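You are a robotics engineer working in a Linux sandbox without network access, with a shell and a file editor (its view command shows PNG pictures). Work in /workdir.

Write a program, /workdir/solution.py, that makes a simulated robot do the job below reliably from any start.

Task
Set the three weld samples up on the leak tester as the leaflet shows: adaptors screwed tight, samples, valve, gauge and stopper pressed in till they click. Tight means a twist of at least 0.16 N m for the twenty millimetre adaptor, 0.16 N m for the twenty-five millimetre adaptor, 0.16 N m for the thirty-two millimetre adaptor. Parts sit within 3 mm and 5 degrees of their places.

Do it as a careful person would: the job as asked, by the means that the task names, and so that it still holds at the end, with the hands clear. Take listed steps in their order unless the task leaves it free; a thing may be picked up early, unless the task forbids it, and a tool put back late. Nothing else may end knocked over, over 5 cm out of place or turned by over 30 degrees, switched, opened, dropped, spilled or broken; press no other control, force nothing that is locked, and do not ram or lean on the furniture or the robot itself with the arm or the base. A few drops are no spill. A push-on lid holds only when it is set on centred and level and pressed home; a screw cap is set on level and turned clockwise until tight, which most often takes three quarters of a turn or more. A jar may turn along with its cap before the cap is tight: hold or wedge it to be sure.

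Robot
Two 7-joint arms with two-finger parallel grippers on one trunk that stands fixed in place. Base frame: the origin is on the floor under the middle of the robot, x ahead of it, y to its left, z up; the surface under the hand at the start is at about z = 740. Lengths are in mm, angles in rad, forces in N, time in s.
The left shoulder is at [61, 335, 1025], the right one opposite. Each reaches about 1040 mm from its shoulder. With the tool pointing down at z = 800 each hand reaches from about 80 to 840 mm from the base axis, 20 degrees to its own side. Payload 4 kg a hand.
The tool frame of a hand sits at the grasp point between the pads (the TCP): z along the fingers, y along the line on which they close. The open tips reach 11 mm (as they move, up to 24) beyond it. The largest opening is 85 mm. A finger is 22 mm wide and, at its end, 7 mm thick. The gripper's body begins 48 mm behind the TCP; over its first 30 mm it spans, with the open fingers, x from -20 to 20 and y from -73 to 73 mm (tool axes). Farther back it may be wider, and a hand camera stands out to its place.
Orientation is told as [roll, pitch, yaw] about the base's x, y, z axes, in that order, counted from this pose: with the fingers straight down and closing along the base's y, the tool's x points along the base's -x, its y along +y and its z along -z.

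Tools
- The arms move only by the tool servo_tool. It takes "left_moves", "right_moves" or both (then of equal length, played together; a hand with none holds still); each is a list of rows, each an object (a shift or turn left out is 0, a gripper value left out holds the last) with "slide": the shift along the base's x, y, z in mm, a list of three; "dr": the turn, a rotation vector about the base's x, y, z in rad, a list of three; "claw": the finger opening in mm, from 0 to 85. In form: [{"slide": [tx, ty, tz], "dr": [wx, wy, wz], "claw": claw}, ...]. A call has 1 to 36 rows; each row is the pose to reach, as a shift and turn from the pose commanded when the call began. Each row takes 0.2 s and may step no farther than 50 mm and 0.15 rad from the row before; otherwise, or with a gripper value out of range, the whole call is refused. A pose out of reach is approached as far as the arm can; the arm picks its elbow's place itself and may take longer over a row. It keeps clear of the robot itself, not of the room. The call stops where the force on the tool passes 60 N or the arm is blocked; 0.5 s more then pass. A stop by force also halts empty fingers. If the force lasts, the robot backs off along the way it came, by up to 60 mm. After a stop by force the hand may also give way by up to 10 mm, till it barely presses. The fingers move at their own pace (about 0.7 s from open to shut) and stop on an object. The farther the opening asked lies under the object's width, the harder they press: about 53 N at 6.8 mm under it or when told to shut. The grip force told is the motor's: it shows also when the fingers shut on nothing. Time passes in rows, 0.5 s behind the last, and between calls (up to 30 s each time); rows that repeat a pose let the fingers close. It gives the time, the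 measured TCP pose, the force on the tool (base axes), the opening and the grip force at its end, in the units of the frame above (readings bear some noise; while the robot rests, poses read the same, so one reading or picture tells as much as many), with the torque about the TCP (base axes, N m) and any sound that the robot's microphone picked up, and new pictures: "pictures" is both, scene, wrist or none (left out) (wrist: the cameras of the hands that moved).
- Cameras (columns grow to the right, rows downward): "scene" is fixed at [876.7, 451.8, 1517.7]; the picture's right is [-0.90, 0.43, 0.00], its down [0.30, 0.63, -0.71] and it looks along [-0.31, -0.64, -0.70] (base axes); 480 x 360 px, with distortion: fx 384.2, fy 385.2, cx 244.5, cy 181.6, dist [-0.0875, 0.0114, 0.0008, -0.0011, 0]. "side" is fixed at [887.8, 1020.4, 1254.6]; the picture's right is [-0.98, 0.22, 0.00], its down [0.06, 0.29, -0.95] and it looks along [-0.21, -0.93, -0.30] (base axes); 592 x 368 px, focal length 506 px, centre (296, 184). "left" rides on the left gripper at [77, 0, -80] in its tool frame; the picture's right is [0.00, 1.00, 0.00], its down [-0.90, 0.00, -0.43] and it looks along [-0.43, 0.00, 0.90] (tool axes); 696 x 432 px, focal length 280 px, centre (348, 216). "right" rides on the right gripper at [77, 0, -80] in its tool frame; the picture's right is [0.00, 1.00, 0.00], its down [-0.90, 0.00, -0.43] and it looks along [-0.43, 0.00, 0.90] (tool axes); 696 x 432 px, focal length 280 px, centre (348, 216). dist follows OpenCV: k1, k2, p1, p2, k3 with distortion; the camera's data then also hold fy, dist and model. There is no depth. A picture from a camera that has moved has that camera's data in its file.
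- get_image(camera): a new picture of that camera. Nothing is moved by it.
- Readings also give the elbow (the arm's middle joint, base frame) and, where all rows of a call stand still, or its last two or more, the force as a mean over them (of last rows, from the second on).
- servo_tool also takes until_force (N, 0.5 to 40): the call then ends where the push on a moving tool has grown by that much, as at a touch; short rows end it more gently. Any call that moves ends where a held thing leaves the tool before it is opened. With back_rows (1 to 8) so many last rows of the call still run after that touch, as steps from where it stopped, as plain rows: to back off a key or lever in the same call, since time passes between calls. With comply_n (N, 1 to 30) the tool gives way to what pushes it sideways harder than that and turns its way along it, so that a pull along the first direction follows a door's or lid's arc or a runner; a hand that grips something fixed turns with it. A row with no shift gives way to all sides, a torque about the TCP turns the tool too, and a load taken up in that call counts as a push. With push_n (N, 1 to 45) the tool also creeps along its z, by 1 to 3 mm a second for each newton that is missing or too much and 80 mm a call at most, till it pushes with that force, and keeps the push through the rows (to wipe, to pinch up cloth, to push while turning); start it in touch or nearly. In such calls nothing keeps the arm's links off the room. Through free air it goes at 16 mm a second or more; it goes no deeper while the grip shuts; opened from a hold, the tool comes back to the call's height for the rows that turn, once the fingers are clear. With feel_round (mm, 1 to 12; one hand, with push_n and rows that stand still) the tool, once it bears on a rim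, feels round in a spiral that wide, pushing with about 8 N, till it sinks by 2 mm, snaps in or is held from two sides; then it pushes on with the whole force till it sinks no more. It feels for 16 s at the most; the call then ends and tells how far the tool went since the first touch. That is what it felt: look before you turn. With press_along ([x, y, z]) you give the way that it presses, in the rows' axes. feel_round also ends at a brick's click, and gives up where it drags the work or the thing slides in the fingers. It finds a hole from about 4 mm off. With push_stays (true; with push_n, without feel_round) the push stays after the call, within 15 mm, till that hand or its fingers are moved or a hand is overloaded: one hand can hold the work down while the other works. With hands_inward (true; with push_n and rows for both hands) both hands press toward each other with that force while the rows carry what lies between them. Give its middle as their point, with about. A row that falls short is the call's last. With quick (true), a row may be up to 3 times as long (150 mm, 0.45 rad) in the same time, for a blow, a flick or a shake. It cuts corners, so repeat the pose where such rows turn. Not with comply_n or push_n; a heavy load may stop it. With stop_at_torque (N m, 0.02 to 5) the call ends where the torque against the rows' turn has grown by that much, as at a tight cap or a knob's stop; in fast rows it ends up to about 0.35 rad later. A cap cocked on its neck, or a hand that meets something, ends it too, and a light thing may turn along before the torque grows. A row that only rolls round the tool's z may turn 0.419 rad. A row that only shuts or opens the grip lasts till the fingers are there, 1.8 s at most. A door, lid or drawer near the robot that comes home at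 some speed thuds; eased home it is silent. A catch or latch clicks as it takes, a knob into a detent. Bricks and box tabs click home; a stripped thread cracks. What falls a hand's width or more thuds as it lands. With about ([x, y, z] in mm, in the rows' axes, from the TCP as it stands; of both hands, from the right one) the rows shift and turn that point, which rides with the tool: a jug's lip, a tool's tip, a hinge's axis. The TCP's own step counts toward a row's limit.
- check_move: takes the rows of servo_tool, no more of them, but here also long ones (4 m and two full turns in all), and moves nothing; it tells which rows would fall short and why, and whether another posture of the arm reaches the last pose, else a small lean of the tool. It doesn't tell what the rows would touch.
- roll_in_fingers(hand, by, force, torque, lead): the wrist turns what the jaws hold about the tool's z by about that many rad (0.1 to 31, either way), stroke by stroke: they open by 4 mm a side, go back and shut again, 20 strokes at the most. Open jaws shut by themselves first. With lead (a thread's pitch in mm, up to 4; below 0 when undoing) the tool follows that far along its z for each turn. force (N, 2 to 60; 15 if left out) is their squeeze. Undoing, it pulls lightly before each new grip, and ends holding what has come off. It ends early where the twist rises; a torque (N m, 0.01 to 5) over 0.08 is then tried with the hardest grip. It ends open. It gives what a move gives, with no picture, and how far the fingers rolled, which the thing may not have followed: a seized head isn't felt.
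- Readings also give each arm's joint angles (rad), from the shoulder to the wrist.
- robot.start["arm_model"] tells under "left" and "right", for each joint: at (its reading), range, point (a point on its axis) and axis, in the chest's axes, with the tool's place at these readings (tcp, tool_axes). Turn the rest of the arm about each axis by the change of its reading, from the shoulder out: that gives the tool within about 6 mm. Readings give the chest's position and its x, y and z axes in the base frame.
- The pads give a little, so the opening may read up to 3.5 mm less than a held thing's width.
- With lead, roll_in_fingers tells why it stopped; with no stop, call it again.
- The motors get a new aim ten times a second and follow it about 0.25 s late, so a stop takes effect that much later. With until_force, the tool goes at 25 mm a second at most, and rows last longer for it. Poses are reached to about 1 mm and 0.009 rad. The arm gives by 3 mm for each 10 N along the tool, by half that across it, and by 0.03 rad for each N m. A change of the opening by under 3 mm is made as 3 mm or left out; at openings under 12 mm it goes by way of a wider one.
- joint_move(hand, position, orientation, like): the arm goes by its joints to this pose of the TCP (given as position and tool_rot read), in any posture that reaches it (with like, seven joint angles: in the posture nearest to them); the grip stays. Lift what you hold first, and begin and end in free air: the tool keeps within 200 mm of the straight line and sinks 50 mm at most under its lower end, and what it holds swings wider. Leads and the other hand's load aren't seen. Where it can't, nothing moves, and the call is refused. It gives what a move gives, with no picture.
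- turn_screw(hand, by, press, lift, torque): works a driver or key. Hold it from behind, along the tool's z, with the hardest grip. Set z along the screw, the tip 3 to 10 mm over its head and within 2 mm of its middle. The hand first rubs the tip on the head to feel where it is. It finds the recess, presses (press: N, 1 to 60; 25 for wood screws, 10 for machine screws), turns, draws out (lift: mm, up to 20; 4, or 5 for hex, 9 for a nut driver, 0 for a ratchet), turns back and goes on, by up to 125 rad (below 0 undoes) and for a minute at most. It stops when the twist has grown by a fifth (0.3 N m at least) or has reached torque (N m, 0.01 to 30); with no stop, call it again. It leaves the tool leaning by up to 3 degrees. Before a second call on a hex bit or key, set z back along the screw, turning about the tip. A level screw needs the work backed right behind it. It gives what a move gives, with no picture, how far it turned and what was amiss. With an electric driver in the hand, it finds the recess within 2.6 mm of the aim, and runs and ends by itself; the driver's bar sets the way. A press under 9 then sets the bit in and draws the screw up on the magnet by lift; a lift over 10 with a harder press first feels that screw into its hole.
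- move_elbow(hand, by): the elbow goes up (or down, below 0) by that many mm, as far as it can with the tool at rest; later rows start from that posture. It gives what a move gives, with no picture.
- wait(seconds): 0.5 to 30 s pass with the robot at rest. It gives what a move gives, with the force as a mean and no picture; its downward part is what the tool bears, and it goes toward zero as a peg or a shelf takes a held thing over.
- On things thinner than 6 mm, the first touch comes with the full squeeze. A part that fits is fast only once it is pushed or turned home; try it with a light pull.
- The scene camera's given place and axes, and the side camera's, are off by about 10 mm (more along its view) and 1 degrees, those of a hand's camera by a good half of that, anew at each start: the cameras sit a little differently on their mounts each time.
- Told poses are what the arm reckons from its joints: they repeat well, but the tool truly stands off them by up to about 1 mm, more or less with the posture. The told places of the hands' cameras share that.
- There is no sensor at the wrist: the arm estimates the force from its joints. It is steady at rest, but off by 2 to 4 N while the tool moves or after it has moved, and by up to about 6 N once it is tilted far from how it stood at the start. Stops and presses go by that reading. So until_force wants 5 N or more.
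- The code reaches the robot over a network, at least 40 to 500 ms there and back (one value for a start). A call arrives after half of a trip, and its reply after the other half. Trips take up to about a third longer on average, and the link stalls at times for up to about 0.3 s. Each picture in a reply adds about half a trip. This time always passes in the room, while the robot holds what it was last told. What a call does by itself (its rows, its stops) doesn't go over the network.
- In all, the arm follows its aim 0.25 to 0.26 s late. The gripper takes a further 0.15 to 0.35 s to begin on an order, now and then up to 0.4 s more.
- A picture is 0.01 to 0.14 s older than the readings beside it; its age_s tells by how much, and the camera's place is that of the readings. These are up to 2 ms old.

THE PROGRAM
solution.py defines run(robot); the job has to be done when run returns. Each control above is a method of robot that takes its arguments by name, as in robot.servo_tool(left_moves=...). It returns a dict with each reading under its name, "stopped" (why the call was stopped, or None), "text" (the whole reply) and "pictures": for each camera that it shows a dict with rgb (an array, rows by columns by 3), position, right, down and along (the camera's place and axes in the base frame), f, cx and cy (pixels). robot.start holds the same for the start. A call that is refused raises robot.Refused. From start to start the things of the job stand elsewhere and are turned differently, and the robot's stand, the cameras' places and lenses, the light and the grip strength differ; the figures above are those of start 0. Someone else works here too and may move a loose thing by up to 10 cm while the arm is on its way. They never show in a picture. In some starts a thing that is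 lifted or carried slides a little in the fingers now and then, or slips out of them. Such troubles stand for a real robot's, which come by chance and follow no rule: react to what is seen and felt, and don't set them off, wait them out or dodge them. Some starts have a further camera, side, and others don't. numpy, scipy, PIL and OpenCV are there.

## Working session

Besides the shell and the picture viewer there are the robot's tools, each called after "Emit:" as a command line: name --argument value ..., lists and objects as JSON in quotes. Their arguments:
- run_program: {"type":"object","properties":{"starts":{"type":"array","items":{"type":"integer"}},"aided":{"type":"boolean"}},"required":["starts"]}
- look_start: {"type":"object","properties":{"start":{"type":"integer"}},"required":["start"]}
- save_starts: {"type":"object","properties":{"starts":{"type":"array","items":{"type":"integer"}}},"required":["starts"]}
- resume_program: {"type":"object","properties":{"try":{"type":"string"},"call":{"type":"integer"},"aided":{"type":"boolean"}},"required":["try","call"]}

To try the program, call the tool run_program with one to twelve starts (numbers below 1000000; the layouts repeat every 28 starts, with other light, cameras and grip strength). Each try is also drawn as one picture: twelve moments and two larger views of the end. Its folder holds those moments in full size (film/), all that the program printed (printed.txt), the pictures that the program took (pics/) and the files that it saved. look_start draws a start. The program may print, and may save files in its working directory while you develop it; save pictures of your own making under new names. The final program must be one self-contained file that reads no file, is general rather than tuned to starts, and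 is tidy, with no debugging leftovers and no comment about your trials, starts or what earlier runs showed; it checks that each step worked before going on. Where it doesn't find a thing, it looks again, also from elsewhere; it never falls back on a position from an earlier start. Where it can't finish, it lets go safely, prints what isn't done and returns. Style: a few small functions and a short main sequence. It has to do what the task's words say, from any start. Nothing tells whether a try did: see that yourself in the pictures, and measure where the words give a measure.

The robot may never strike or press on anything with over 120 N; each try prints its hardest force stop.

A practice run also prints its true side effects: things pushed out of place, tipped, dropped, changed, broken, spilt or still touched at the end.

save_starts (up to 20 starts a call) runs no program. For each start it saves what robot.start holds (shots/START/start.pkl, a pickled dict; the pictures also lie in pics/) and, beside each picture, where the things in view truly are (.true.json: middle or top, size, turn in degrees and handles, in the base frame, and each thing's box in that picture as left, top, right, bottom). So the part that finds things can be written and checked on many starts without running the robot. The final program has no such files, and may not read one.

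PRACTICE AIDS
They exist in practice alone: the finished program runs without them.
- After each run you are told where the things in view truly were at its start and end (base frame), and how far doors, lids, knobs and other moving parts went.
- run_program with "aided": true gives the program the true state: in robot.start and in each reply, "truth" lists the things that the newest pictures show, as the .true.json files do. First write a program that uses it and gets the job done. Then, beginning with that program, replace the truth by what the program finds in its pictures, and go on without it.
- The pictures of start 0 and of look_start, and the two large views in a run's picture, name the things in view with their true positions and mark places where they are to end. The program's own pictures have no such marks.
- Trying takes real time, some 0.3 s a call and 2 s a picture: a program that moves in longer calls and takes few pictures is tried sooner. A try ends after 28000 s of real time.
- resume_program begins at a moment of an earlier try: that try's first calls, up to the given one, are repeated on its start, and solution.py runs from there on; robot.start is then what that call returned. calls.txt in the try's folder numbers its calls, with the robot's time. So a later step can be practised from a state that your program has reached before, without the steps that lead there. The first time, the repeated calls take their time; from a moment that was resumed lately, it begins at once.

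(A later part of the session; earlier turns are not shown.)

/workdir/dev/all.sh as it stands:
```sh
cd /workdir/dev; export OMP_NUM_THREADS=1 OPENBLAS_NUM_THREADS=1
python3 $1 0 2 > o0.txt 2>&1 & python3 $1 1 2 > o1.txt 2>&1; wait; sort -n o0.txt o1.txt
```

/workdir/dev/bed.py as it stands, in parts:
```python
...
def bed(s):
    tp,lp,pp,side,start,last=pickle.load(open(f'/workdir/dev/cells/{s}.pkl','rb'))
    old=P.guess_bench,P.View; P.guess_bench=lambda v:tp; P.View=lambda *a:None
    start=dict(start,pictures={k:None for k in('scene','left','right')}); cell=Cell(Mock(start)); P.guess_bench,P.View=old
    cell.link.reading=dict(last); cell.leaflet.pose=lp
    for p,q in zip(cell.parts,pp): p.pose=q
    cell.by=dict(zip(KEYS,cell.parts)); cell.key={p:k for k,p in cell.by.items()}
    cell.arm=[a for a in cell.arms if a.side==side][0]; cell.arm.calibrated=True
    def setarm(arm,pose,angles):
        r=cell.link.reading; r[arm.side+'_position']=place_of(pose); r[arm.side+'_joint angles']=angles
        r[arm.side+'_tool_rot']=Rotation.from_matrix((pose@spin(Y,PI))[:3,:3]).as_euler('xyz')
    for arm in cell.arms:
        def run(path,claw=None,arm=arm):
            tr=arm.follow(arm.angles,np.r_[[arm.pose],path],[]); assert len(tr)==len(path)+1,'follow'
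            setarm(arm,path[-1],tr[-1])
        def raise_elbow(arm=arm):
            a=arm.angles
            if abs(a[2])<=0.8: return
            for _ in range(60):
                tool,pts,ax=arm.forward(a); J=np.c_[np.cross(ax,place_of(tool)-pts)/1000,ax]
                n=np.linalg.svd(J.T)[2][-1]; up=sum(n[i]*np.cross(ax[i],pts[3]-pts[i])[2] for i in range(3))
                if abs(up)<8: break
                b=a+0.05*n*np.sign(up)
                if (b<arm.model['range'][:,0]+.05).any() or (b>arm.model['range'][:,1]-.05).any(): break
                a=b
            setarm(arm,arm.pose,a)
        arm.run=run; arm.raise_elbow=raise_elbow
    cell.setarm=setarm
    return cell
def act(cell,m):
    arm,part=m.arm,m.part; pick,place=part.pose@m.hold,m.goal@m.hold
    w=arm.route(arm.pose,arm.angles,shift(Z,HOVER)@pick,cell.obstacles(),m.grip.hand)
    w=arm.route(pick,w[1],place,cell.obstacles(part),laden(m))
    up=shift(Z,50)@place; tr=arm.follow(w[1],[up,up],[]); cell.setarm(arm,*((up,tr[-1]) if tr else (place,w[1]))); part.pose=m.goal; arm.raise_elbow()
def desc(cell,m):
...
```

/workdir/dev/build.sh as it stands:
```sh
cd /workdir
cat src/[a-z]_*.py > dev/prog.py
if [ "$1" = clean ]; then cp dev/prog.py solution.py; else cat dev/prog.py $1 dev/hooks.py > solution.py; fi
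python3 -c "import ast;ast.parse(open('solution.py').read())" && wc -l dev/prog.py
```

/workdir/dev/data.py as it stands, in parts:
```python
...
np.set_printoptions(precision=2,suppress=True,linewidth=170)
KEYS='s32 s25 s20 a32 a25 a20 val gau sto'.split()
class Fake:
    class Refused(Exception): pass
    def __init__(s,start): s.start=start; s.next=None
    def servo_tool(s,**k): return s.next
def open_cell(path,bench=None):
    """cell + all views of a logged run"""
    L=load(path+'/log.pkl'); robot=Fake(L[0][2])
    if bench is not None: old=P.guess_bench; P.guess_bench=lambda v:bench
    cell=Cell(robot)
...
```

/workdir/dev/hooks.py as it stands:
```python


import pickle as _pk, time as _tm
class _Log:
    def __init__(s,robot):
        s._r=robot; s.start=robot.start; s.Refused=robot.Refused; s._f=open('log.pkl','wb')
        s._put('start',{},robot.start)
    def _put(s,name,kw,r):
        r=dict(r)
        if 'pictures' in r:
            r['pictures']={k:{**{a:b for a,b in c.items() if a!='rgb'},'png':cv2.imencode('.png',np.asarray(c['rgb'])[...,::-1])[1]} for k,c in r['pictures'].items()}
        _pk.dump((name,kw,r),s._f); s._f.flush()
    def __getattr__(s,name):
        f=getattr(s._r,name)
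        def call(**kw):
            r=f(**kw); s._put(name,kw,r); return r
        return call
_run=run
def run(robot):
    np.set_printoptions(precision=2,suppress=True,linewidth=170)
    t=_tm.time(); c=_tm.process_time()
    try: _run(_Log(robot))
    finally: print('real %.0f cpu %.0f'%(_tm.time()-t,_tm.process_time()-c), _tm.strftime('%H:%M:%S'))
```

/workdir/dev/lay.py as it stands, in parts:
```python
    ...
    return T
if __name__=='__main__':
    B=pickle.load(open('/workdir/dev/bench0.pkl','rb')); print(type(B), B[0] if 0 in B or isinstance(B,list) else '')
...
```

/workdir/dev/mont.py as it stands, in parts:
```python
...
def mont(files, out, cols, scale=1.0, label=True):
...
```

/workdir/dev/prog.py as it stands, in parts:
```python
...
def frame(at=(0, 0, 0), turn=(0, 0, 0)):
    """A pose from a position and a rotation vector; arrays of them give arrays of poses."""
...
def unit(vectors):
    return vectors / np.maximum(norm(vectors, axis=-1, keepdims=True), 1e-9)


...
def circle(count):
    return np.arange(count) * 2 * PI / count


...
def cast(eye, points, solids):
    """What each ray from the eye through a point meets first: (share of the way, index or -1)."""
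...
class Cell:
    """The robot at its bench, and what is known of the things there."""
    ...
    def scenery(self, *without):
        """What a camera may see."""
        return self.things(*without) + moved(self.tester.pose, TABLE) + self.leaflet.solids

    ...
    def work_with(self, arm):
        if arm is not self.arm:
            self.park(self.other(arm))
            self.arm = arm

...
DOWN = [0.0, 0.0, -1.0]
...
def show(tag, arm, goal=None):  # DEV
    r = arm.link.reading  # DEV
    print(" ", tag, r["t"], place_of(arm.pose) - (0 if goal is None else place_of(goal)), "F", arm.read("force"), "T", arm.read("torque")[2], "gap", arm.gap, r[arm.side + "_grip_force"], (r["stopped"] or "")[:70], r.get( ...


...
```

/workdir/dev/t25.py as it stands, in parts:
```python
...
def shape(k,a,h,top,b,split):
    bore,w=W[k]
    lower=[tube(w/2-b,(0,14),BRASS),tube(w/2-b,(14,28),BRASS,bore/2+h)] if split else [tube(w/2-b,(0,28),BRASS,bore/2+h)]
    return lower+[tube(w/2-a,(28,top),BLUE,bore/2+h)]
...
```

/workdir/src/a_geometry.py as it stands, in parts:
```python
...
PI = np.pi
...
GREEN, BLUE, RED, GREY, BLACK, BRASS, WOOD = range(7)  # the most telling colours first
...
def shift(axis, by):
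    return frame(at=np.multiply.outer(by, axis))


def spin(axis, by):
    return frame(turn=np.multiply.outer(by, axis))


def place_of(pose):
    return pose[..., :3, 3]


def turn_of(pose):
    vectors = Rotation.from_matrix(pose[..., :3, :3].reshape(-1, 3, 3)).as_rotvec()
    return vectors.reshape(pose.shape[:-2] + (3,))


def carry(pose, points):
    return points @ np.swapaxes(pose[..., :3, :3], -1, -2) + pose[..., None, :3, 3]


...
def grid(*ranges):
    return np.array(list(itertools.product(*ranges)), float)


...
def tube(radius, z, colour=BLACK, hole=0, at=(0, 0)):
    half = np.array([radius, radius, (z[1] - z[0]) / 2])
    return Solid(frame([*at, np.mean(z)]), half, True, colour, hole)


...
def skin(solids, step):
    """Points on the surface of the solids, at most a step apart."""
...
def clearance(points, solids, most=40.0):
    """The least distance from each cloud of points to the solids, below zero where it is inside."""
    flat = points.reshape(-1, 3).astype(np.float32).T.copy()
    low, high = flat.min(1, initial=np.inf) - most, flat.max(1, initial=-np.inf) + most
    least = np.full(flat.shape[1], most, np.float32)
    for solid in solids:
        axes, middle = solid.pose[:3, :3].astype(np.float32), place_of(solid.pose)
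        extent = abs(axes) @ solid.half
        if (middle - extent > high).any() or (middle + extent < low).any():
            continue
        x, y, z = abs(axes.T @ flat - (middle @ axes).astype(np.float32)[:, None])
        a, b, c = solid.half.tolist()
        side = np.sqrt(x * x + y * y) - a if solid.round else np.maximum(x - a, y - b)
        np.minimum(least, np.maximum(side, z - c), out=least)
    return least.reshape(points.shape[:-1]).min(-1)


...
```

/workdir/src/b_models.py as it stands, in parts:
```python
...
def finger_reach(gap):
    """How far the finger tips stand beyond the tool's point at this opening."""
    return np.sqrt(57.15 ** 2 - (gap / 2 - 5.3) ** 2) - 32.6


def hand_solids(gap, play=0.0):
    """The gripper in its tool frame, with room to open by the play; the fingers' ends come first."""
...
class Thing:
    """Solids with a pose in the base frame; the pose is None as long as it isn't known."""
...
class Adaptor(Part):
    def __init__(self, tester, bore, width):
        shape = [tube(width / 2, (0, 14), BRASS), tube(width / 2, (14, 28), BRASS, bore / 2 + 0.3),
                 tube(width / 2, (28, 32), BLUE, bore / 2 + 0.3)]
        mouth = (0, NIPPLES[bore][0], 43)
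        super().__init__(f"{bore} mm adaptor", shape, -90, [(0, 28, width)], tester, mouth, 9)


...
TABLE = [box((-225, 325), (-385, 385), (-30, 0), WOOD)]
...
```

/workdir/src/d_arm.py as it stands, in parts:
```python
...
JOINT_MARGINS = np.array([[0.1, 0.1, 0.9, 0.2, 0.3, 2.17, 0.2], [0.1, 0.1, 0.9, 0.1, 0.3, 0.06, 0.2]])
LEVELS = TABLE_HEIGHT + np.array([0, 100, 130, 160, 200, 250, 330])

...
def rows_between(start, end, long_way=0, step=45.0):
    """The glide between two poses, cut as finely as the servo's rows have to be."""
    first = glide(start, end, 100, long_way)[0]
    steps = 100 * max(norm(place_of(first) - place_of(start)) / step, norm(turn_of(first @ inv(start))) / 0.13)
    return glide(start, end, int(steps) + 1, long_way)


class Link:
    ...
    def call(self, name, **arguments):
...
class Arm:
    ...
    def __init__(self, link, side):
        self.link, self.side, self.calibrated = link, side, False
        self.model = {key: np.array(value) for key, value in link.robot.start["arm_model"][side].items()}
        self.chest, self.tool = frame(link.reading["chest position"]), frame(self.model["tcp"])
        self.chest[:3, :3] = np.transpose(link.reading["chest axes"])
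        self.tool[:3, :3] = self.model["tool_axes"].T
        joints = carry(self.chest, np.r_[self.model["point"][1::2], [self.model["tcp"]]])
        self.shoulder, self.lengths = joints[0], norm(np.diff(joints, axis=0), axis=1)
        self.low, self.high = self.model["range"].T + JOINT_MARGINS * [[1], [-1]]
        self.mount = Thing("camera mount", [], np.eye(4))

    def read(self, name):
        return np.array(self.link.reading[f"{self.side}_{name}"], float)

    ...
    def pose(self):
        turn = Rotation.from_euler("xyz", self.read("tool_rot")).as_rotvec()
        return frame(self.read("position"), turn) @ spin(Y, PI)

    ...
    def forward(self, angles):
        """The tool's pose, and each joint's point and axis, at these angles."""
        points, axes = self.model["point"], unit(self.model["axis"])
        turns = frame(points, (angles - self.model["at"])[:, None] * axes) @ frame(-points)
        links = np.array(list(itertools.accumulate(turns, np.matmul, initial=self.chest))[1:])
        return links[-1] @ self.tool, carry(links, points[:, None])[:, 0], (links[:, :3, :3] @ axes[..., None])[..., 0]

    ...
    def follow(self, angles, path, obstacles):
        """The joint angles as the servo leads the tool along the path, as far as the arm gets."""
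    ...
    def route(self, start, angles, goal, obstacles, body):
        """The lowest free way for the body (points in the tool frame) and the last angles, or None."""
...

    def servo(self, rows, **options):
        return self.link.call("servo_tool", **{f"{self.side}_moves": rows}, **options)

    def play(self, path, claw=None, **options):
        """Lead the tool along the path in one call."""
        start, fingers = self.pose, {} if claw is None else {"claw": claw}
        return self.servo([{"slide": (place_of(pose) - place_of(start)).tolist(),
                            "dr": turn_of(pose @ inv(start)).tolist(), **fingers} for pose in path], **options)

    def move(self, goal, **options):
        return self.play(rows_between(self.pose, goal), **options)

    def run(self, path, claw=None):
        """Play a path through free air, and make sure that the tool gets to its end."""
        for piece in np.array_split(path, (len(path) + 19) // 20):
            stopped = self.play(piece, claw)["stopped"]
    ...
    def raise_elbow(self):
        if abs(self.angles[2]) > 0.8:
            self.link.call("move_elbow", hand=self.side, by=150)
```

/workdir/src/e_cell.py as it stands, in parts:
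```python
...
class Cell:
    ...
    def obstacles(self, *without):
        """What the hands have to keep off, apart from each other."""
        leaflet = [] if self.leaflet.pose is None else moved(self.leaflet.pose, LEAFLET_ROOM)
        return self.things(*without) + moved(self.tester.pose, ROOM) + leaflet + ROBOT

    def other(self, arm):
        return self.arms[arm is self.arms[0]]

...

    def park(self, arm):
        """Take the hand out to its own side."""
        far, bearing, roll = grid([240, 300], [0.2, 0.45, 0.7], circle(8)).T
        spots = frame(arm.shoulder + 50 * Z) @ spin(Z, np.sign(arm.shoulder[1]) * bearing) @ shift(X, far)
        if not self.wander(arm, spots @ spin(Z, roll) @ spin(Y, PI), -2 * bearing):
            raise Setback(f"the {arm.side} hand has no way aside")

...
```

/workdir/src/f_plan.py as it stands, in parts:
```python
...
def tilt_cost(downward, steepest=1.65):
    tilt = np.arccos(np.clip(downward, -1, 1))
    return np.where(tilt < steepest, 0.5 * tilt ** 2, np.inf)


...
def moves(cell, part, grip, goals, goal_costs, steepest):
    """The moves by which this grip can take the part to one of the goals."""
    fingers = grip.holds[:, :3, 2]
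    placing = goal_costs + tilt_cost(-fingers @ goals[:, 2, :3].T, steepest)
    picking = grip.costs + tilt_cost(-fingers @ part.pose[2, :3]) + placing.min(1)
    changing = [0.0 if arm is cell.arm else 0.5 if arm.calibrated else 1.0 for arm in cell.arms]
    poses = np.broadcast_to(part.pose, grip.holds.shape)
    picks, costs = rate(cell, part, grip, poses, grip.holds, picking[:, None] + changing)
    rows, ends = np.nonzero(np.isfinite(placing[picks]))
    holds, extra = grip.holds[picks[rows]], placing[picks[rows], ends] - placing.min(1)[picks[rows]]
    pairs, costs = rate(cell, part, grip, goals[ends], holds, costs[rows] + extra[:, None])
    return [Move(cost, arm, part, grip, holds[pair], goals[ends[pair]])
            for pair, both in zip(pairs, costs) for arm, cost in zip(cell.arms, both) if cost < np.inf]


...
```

```bash
cd /workdir && python3 - <<'E'
import re
def sub(f,a,b,n=1):
    s=open('src/'+f).read(); assert a in s,(f,a); open('src/'+f,'w').write(s.replace(a,b))
sub('b_models.py','''tube(width / 2, (14, 28), BRASS, bore / 2 + 0.3),
                 tube(width / 2, (28, 32), BLUE, bore / 2 + 0.3)]''','''tube(width / 2, (14, 28), BRASS, bore / 2 + 0.6),
                 tube(width / 2 - 1, (28, 32), BLUE, bore / 2 + 0.6)]''')
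sub('a_geometry.py','''        np.minimum(least, np.maximum(side, z - c), out=least)
''','''        if solid.hole:
            side = np.maximum(side, solid.hole - a - side)
        np.minimum(least, np.maximum(side, z - c), out=least)
''')
sub('d_arm.py','''LEVELS = TABLE''','''READY = np.array([0.1, 0, 1.6, 0, 1.44])  # joints 2 to 6: elbow up, hand high and pointing down
LEVELS = TABLE''')
sub('d_arm.py','''        self.mount = Thing("camera mount", [], np.eye(4))
''','''        self.mount, self.aim = Thing("camera mount", [], np.eye(4)), None
''')
sub('d_arm.py','''    def servo(self, rows, **options):
        return self.link.call("servo_tool", **{f"{self.side}_moves": rows}, **options)

    def play(self, path, claw=None, **options):
        """Lead the tool along the path in one call."""
        start, fingers = self.pose, {} if claw is None else {"claw": claw}
        return self.servo([{"slide": (place_of(pose) - place_of(start)).tolist(),
                            "dr": turn_of(pose @ inv(start)).tolist(), **fingers} for pose in path], **options)

    def move(self, goal, **options):
        return self.play(rows_between(self.pose, goal), **options)

    def run(self, path, claw=None):
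        """Play a path through free air, and make sure that the tool gets to its end."""
''','''    def way_back(self, obstacles, body):
        """A free way up and then straight in the joints to the ready posture, or None."""
        x, y, _ = place_of(self.pose) - self.shoulder
        for lift, roll in grid([0, 40, 80, 140, 200], [0, -1.5, 1.5]):
            rise = rows_between(self.pose, shift(Z, lift) @ self.pose)
            lifted = [self.angles, *self.follow(self.angles, rise, obstacles)][-1]
            ready = np.r_[-np.arctan2(y, x), READY, np.clip(lifted[6] + roll, -2.4, 2.4)]
            poses = [self.forward(angles)[0] for angles in np.linspace(lifted, ready, 12)]
            back = np.concatenate([rows_between(*pair) for pair in zip([rise[-1]] + poses[1:], poses[1:])])
            path = np.r_[rise, back]
            if clearance(carry(back, body), obstacles).min() > 12 and len(self.follow(self.angles, path, obstacles)) == len(path):
                return path
        return None

    def servo(self, rows, **options):
        reply = self.link.call("servo_tool", **{f"{self.side}_moves": rows}, **options)
        if reply["stopped"] or "push_n" in options:
            self.aim = None
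        return reply

    def play(self, path, claw=None, **options):
        """Lead the tool along the path in one call, whose rows count from the pose last aimed at."""
        start, self.aim = self.pose if self.aim is None else self.aim, path[-1]
        fingers = {} if claw is None else {"claw": claw}
        return self.servo([{"slide": (place_of(pose) - place_of(start)).tolist(),
                            "dr": turn_of(pose @ inv(start)).tolist(), **fingers} for pose in path], **options)

    def move(self, goal, **options):
        return self.play(rows_between(self.pose, goal, step=40), **options)

    def run(self, path, claw=None):
        """Play a path through free air, and make sure that the tool gets to its end."""
        self.aim = None
''')
sub('e_cell.py','''    def park(self, arm):''','''    def withdraw(self, arm):
        """Take the empty hand back from the work, with the elbow up."""
        path = arm.way_back(self.obstacles() + self.other(arm).solids, skin(hand_solids(arm.gap), 15))
        if path is not None:
            arm.run(path)
        else: print("NO WAY BACK", arm.angles)  # DEV
        arm.raise_elbow()

    def park(self, arm):''')
sub('f_plan.py','tilt_cost(-fingers @ part.pose[2, :3]) +','tilt_cost(-fingers @ part.pose[2, :3], 1.1) +')
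E
sh dev/build.sh; cd dev; python3 - <<'E'
s=open('bed.py').read()
s=s.replace("up=shift(Z,50)@place;","up=shift(Z,60)@place;").replace("part.pose=m.goal; arm.raise_elbow()","part.pose=m.goal; cell.link.reading[arm.side+'_finger_gap']=m.grip.opening; cell.withdraw(arm)")
s=s.replace("    cell.by=dict(","    if s not in (3,21): cell.parts[7].pose=cell.parts[7].pose@spin(Z,PI)\n    cell.by=dict(")
open('bed.py','w').write(s)
E
sh all.sh t18.py | cut -c1-260
```

```text
1232 dev/prog.py
 0 a25R0:0.2(0,0) a20R0:0.3(0,0) STUCK:a32 PRE gauR0:2.3(9,9) | s25L0:1.0(11,75) s32L0:1.0(10,75) | s20R0:3.1(18,75) gauR0:3.4(36,60) gauR1:0.3(0,0) | valL1:2.0(29,60) | stoR1:1.1(16,16) 3s
NO WAY BACK [ 1.15  0.68  0.41  1.71 -0.62  0.95 -0.94]
NO WAY BACK [ 1.2   1.    0.52  0.52 -0.47  1.39  0.11]
NO WAY BACK [ 1.27  1.48  1.11  0.79  0.53  1.1  -1.85]
NO WAY BACK [ 1.32  0.92 -0.07  1.2   0.29  0.64 -0.51]
NO WAY BACK [1.05 1.23 0.1  0.68 1.24 1.43 1.26]
 1 a25R0:0.1(0,0) a32R0:0.1(0,0) a20R0:0.7(16,16) PRE valR0:2.7(15,15) | s25L0:1.0(26,60) | s32R0:1.3(18,75) s20R0:1.1(25,60) valR1:1.7(14,75) stoR1:0.8(0,0) STUCK:gau 4s
 2 a25R0:0.3(8,8) a32R0:0.7(16,16) a20R0:0.3(0,0) | s25L0:1.4(11,75) s32L0:1.1(18,75) s20L0:1.5(5,90) gauL0:4.5(6,90) | gauR1:0.3(0,0) stoR1:1.3(16,16) STUCK:val 3s
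 3 a25L0:0.8(16,16) a32L0:0.1(0,0) a20L0:0.1(0,0) PRE gauL2:2.6(24,24) s25L0:1.4(11,75) STUCK:s32,s20 gauL0:2.4(36,60) | valR1:2.5(14,75) stoR1:0.8(0,0) 4s
 4 a25R0:0.5(0,0) a32R0:0.5(16,16) a20R0:0.3(8,8) s32R0:1.2(35,50) | s20L0:2.5(18,75) STUCK:s25 stoL1:1.1(16,16) STUCK:gau,val 4s
 5 a25L0:0.1(0,0) a32L0:0.1(0,0) a20L0:0.2(0,0) PRE valL0:2.0(1,1) s25L0:1.4(4,90) s20L0:1.4(5,90) STUCK:s32 valL1:1.7(29,60) stoL1:1.1(16,16) STUCK:gau 3s
 6 a25R0:0.3(0,0) a32R0:0.3(8,8) a20R0:0.1(0,0) s25R0:2.9(18,75) s32R0:1.7(38,50) s20R0:3.2(18,75) gauR0:4.6(6,90) gauR1:0.3(0,0) valR1:2.8(1,90) stoR1:1.0(0,0) 3s
 7 a25R0:0.5(16,16) a32R0:0.1(0,0) a20R0:0.9(16,16) s25R0:1.6(4,90) | s32L0:1.1(18,75) CLR s20L0:4.2(38,38) s20L0:1.1(25,60) gauL0:3.8(21,75) | gauR0:0.9(30,30) valR1:2.8(1,90) stoR1:0.8(0,0) 4s
 8 a25L0:0.1(0,0) a32L0:0.1(0,0) a20L0:0.1(0,0) s25L0:1.1(11,75) s32L0:1.4(25,60) s20L0:2.3(5,90) gauL0:3.6(36,60) gauL1:0.4(16,16) valL1:2.1(1,90) stoL1:1.1(16,16) 2s
 9 a25L0:0.3(0,0) a32L0:0.3(0,0) a20L0:0.6(16,16) PRE gauL2:2.2(21,21) | PRE valR1:2.3(14,14) | s25L0:1.1(26,60) s32L0:0.7(35,50) s20L0:0.2(16,16) gauL0:3.5(36,60) gauL1:0.3(0,0) valL1:1.7(29,60) | stoR1:1.3(16,16) 4s
10 a25L0:0.1(0,0) a32L0:0.3(8,8) a20L0:0.1(0,0) s25L0:1.0(26,60) s32L0:0.7(35,50) s20L0:1.1(25,60) | gauR0:3.5(36,60) gauR1:0.3(0,0) | valL1:1.8(14,75) stoL1:1.5(16,16) 3s
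11 CLR a25L0:3.2(50,50) a25L0:0.1(0,0) a32L0:0.1(0,0) a20L0:0.2(0,0) s25L0:0.9(46,40) STUCK:s32,s20 gauL0:4.1(36,60) gauL1:0.4(16,16) valL1:1.7(14,75) stoL1:1.1(16,16) 3s
12 a25R0:0.3(0,0) a32R0:0.1(0,0) a20R0:0.5(16,16) s25R0:0.9(46,40) | s32L0:0.7(45,40) s20L0:1.6(5,90) valL1:1.7(29,60) | gauR0:5.5(46,50) gauR1:0.3(8,8) stoR1:1.1(8,8) 4s
13 a25L0:0.1(0,0) a32L0:0.1(0,0) a20L0:0.1(0,0) PRE gauL2:2.9(10,9) s25L0:1.5(18,75) s32L0:0.9(25,60) s20L0:2.2(18,75) gauL0:3.5(36,60) gauL1:0.3(0,0) valL1:2.2(1,90) | stoR1:0.8(0,0) 3s
14 a25L0:0.3(0,0) a32L0:0.4(8,8) a20L0:0.3(8,8) | PRE valR0:1.7(1,1) s25R0:1.1(11,75) | s32L0:1.5(18,75) s20L0:2.6(18,75) | gauR0:3.5(36,60) | gauL1:0.3(0,0) valL1:3.9(15,90) stoL1:1.5(16,16) 4s
15 a25R0:0.1(0,0) a32R0:0.3(8,8) a20R0:0.1(0,0) | CLR s25L1:2.8(4,4) s25L0:0.9(36,50) s32L0:1.6(18,75) s20L0:1.4(5,90) | gauR0:4.8(21,75) gauR1:0.3(0,0) | valL1:1.7(29,60) stoL1:1.1(16,16) 5s
16 a25L0:0.2(0,0) a32L0:0.3(0,0) a20L0:0.2(0,0) PRE gauL2:2.2(9,9) s25L0:1.7(18,75) s32L0:1.7(25,60) s20L0:1.1(10,75) | gauR0:3.5(36,60) | gauL1:0.3(0,0) valL1:1.8(39,50) stoL1:0.8(0,0) 3s
17 a25L0:0.1(0,0) a32L0:0.8(16,16) a20L0:0.3(8,8) | PRE gauR2:3.4(24,24) | s25L0:2.0(16,90) s20L0:1.2(14,75) STUCK:s32 gauL0:3.5(36,60) gauL1:0.3(0,0) valL1:1.8(39,50) stoL1:0.8(0,0) 3s
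18 a25L0:1.1(16,16) a32L0:0.1(0,0) a20L0:0.4(8,8) PRE valL0:2.7(20,20) s25L0:2.1(16,90) s32L0:0.8(25,60) s20L0:2.9(18,75) gauL0:3.8(21,75) gauL1:0.7(30,30) valL1:2.0(14,75) | stoR1:1.6(16,16) 2s
19 a25L0:0.3(0,0) a32L0:0.2(0,0) a20L0:0.1(0,0) PRE valL0:1.6(1,1) s25L0:1.7(16,90) s32L0:1.9(16,90) CLR s20L1:2.0(8,5) s20L0:1.1(25,60) valL1:1.7(29,60) stoL1:0.8(0,0) STUCK:gau 4s
20 a25R0:0.3(0,0) a32R0:0.1(0,0) a20R0:0.7(16,16) | PRE gauL2:3.1(24,24) | s25R0:1.0(26,60) | s32L0:0.7(35,50) s20L0:1.2(25,60) | gauR0:3.8(21,75) gauR1:0.3(0,0) valR1:1.7(29,60) stoR1:1.1(16,16) 4s
21 a25L0:0.6(16,16) a32L0:0.3(0,0) a20L0:0.5(16,16) PRE gauL2:2.8(21,21) PRE valL0:2.4(1,1) s25L0:2.2(18,75) s32L0:1.7(25,60) s20L0:3.8(16,90) gauL0:3.5(36,60) gauL1:0.3(0,0) valL1:1.7(29,60) stoL1:1.8(16,16) 3s
22 a25R0:0.1(0,0) a32R0:0.1(0,0) a20R0:0.2(0,0) PRE gauR2:2.7(9,9) PRE valR0:1.8(14,14) s25R0:2.1(16,90) | CLR s32L0:1.4(20,20) s32L0:0.7(35,50) s20L0:2.1(25,60) | gauR0:3.4(36,60) gauR1:0.3(0,0) valR1:1.7(29,60) stoR1:1.1(16,16) 6s
23 a25L0:0.4(8,8) a32L0:0.3(8,8) a20L0:0.1(0,0) s25L0:1.7(16,90) s32L0:2.0(18,75) s20L0:1.1(25,60) | gauR0:4.5(6,90) NOPARK[-0.93  0.11 -0.38  1.59  0.05  1.43  2.26] | gauL0:0.5(0,0) stoL1:0.8(0,0) STUCK:val 3s
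24 a25L0:0.1(0,0) a32L0:0.5(16,16) a20L0:0.9(16,16) PRE gauL2:1.8(9,9) s25L0:1.0(26,60) s32L0:1.8(25,60) CLR s20L1:4.0(20,20) s20L0:2.7(16,90) CLR gauL0:2.1(24,24) CLR gauL0:2.0(24,24) stoL1:0.8(0,0) STUCK:gau,val 5s
25 a25L0:0.1(0,0) a32L0:0.9(16,16) a20L0:0.3(8,8) s25L0:2.2(18,75) CLR s32L0:2.1(20,20) s32L0:0.8(25,60) s20L0:1.1(10,75) gauL0:4.1(6,90) gauL0:0.9(0,0) valL1:2.1(1,90) | stoR1:1.5(8,8) 6s
26 a25L0:0.1(0,0) a32L0:0.1(0,0) a20L0:0.2(0,0) PRE valL0:1.3(1,1) s25L0:1.0(11,75) s20L0:1.5(5,90) STUCK:s32 | gauR0:3.6(21,75) gauR1:0.4(16,16) NOPARK[-1.27  0.16 -0.82  1.58  0.12  1.44  1.32] | valL1:1.8(39,50) stoL1:0.8(0,0) 4s
27 a32L0:0.2(0,0) a20L0:0.6(16,16) STUCK:a25 PRE gauL2:1.9(9,9) s25L0:1.0(36,50) CLR s32L0:2.0(16,16) s32L0:0.7(35,50) s20L0:1.7(5,90) CLR gauL0:2.7(9,9) gauL0:4.5(36,60) gauL1:0.3(0,0) CLR valL0:1.9(16,16) valL1:3.9(15,90) stoL1:1.4(16,16) 8s
```

```bash
cd /workdir && python3 - <<'E'
def sub(f,a,b,n=1):
    s=open('src/'+f).read(); assert a in s,(f,a); open('src/'+f,'w').write(s.replace(a,b))
sub('d_arm.py','ready = np.r_[-np.arctan2(y, x), READY,','ready = np.r_[np.clip(-np.arctan2(y, x), -0.6, 0.6), READY,')
E
sh dev/build.sh; cd dev; sh all.sh t18.py | grep -o -E '^ ?[0-9]+ |STUCK\S+|NO.*\]' | tr '\n' ' '; cat > top.py <<'E'
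from bed import *
def top(cell,mark=(),size=(-260,260,-400,400),sc=1,extra=[]):
    u0,u1,v0,v1=size; pts=grid(np.arange(u1,u0,-1/sc),np.arange(v1,v0,-1/sc),[0]); H,W=int((u1-u0)*sc),int((v1-v0)*sc)
    solids=cell.scenery()+extra; eye=carry(cell.tester.pose,np.array([[0,0,1e5]]))[0]
    share,hit=cast(eye,carry(cell.tester.pose,pts),solids)
    col=np.r_[np.array([[0,200,0],[255,60,0],[0,0,255],[220,220,220],[30,30,30],[0,180,255],[70,100,140]]),[[0,0,0]]]
    im=col[np.array([s.colour for s in solids]+[7])[hit]]*np.clip(.7+(1-np.minimum(share,1))*1e5/60,0,1)[:,None]
    im=im.reshape(H,W,3).astype(np.uint8).copy()
    def px(p): q=carry(inv(cell.tester.pose),np.array([p]))[0]; return int((v1-q[1])*sc),int((u1-q[0])*sc)
    for k in mark:
        cv2.circle(im,px(cell.by[k].middle),int(60*sc),(255,0,255),1)
        for a in cell.arms: 
            d=a.shoulder-cell.by[k].middle
            if norm(d[:2])<900: cv2.arrowedLine(im,px(cell.by[k].middle+d*.08),px(cell.by[k].middle+d*.14),(255,255,0),1); cv2.putText(im,f'{norm(d[:2]):.0f}',px(cell.by[k].middle+d*.17),0,.35,(255,255,0))
    return im
if __name__=='__main__':
    ims=[]
    for a in sys.argv[1:]:
        s,*ks=a.split(','); cell=bed(int(s)); im=top(cell,ks,sc=.5); cv2.putText(im,a,(3,14),0,.5,(0,255,255)); ims.append(im)
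    mont(ims,'m.png',4)
E
python3 top.py 0,a32 1,gau 2,val 3,s32,s20 4,s25,gau,val 5,s32,gau 11,s32,s20 17,s32 19,gau 23,val 24,gau,val 26,s32 27,a25
```

```text
1232 dev/prog.py
 0  STUCK:a32 NO WAY BACK [ 1.27  1.48  1.11  0.79  0.53  1.1  -1.85] NO WAY BACK [ 1.32  0.92 -0.07  1.2   0.29  0.64 -0.51] NO WAY BACK [1.05 1.23 0.1  0.68 1.24 1.43 1.26]  1  STUCK:gau  2  STUCK:val  3  STUCK:s32,s20  4  STUCK:s25 STUCK:gau,val  5  STUCK:s32 STUCK:gau  6   7   8   9  10  11  STUCK:s32,s20 12  13  14  15  16  17  STUCK:s32 18  19  STUCK:gau 20  21  22  23  NOPARK[-0.93  0.11 -0.38  1.59  0.05  1.43  2.26] STUCK:val 24  STUCK:gau,val 25  26  STUCK:s32 NOPARK[-1.27  0.16 -0.82  1.58  0.12  1.44  1.32] 27  STUCK:a25 
```

View /workdir/dev/m.png

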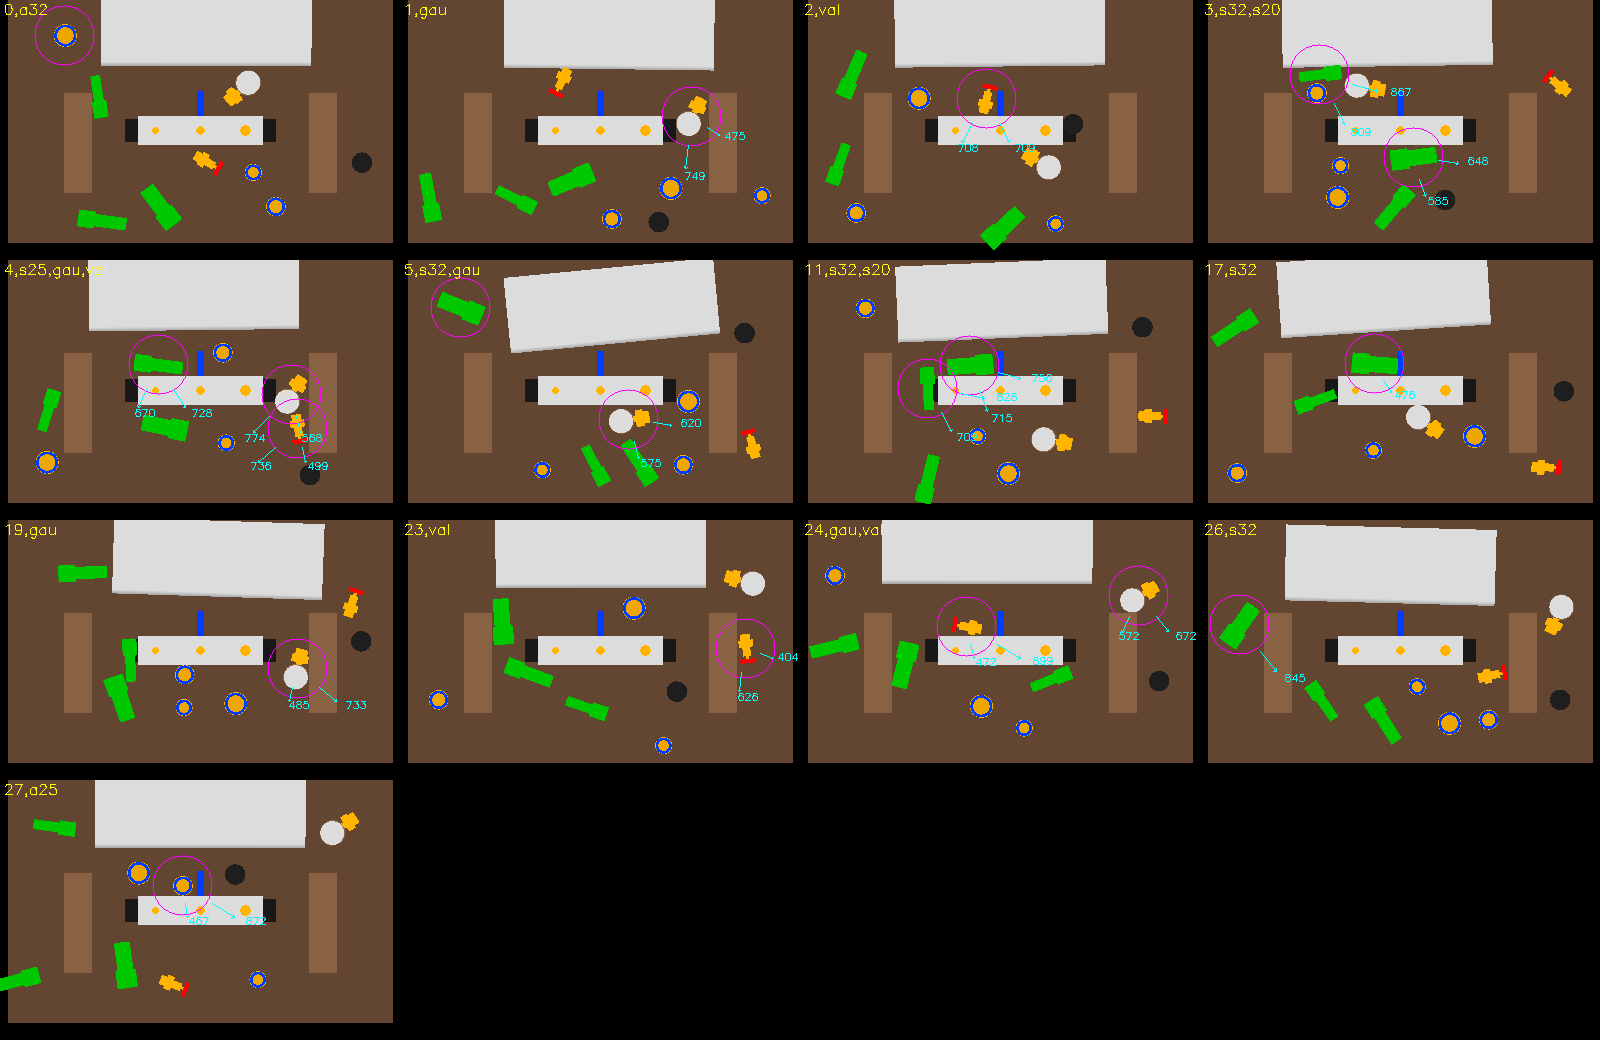

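```bash
cd /workdir/dev && cat > mk_exp.py <<'E'
from bed import *
C={}
for s in range(28):
    c=bed(s); C[tuple(np.round(c.link.robot.start['left_position']).tolist())]=(s,[np.round(np.r_[place_of(t.pose),turn_of(t.pose)],4).tolist() for t in [c.tester,c.leaflet]+c.parts])
open('known.txt','w').write('KNOWN='+repr(C)+'''
KEYS='s32 s25 s20 a32 a25 a20 val gau sto'.split()
NAMES=dict(zip(KEYS,['thirty-two millimetre weld sample','twenty-five millimetre weld sample','twenty millimetre weld sample','thirty-two millimetre adaptor','twenty-five millimetre adaptor','twenty millimetre adaptor','bleed valve','pressure gauge','blanking stopper']))
def known_cell(robot):
    cell=Cell(robot); key=min(KNOWN,key=lambda k:norm(np.subtract(k,robot.start['left_position']))); s,poses=KNOWN[key]
    for t,p in zip([cell.tester,cell.leaflet]+cell.parts,poses): t.pose=frame(p[:3],p[3:])
    cell.by=dict(zip(KEYS,cell.parts)); return s,cell
def true(cell,k): return [np.array(t['centre']) for t in cell.link.reading['truth'] if t['name']==NAMES[k]][0]
''')
print(len(C))
E
python3 mk_exp.py; cat known.txt > exp.py; cat >> exp.py <<'E'
def run(robot):
    s,cell=known_cell(robot); T=cell.tester.pose[:3,:3]
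    jobs={19:[('gau',56,[0,1,0],30,6),('gau',56,[-1,0,0],25,12),('a25',0,[-1,0,0],20,6)],27:[('a25',0,[.7,.7,0],20,6),('sto',0,[0,-1,0],20,10),('val',19,[-1,0,0],30,6)],17:[('s32',70,[1,0,0],32,6),('s32',70,[0,1,0],25,8),('a32',0,[-1,0,0],20,6)],24:[('val',19,[1,0,0],28,6),('s32',70,[0,1,0],32,6),('gau',56,[0,1,0],25,6)]}[s]
    for k,h,way,dist,force in jobs:
        part=cell.by[k]; way=T@unit(np.array(way,float))
        top=place_of(part.pose@shift(Z,h))+100*Z
        gap=0
        if k[0]=='a': gap=part.shape[2].hole*2+1; top[2]=772
        else: top=top-Z*cast(top,top[None]-Z,part.solids)[0][0]
        if k in('val','s32'): top=top-way*5
        head=np.arctan2(way[1],way[0]); body=skin(hand_solids(gap),15)
        arm=min(cell.arms,key=lambda a:norm(a.shoulder-top)); cell.work_with(arm); arm.raise_elbow()
        for turn in (0,PI):
            tool=frame(top)@spin(Z,head+turn)@spin(Y,PI)@shift(Z,-finger_reach(gap))
            if clearance(carry(tool,body[-400:])[None],cell.obstacles(part))[0]<3: continue
            w=arm.route(arm.pose,arm.angles,shift(Z,40)@tool,cell.obstacles(),body)
            if w: break
        else: print('no way',k); continue
        arm.run(w[0],gap); arm.move(shift(Z,12)@tool); a=true(cell,k)
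        arm.move(shift(Z,-3)@tool,until_force=5); show(k+' touch',arm,tool)
        arm.servo([{}]*3,push_n=force,press_along=DOWN); show('push',arm,tool); b=true(cell,k)
        n=int(dist/3); arm.servo([{'slide':(way*dist*(i+1)/n).tolist()} for i in range(n)],push_n=force,press_along=DOWN); show('slide',arm,tool); c=true(cell,k)
        arm.move(shift(Z,50)@arm.pose); arm.servo([{}]*8,pictures='wrist'); d=true(cell,k)
        print('  ',k,dist,'moved',(b-a)@T,(c-a)@T,(d-a)@T); part.pose=frame(d-part.middle)@part.pose
        cell.withdraw(arm)
E
sh build.sh dev/exp.py
```

```text
28
1232 dev/prog.py
```

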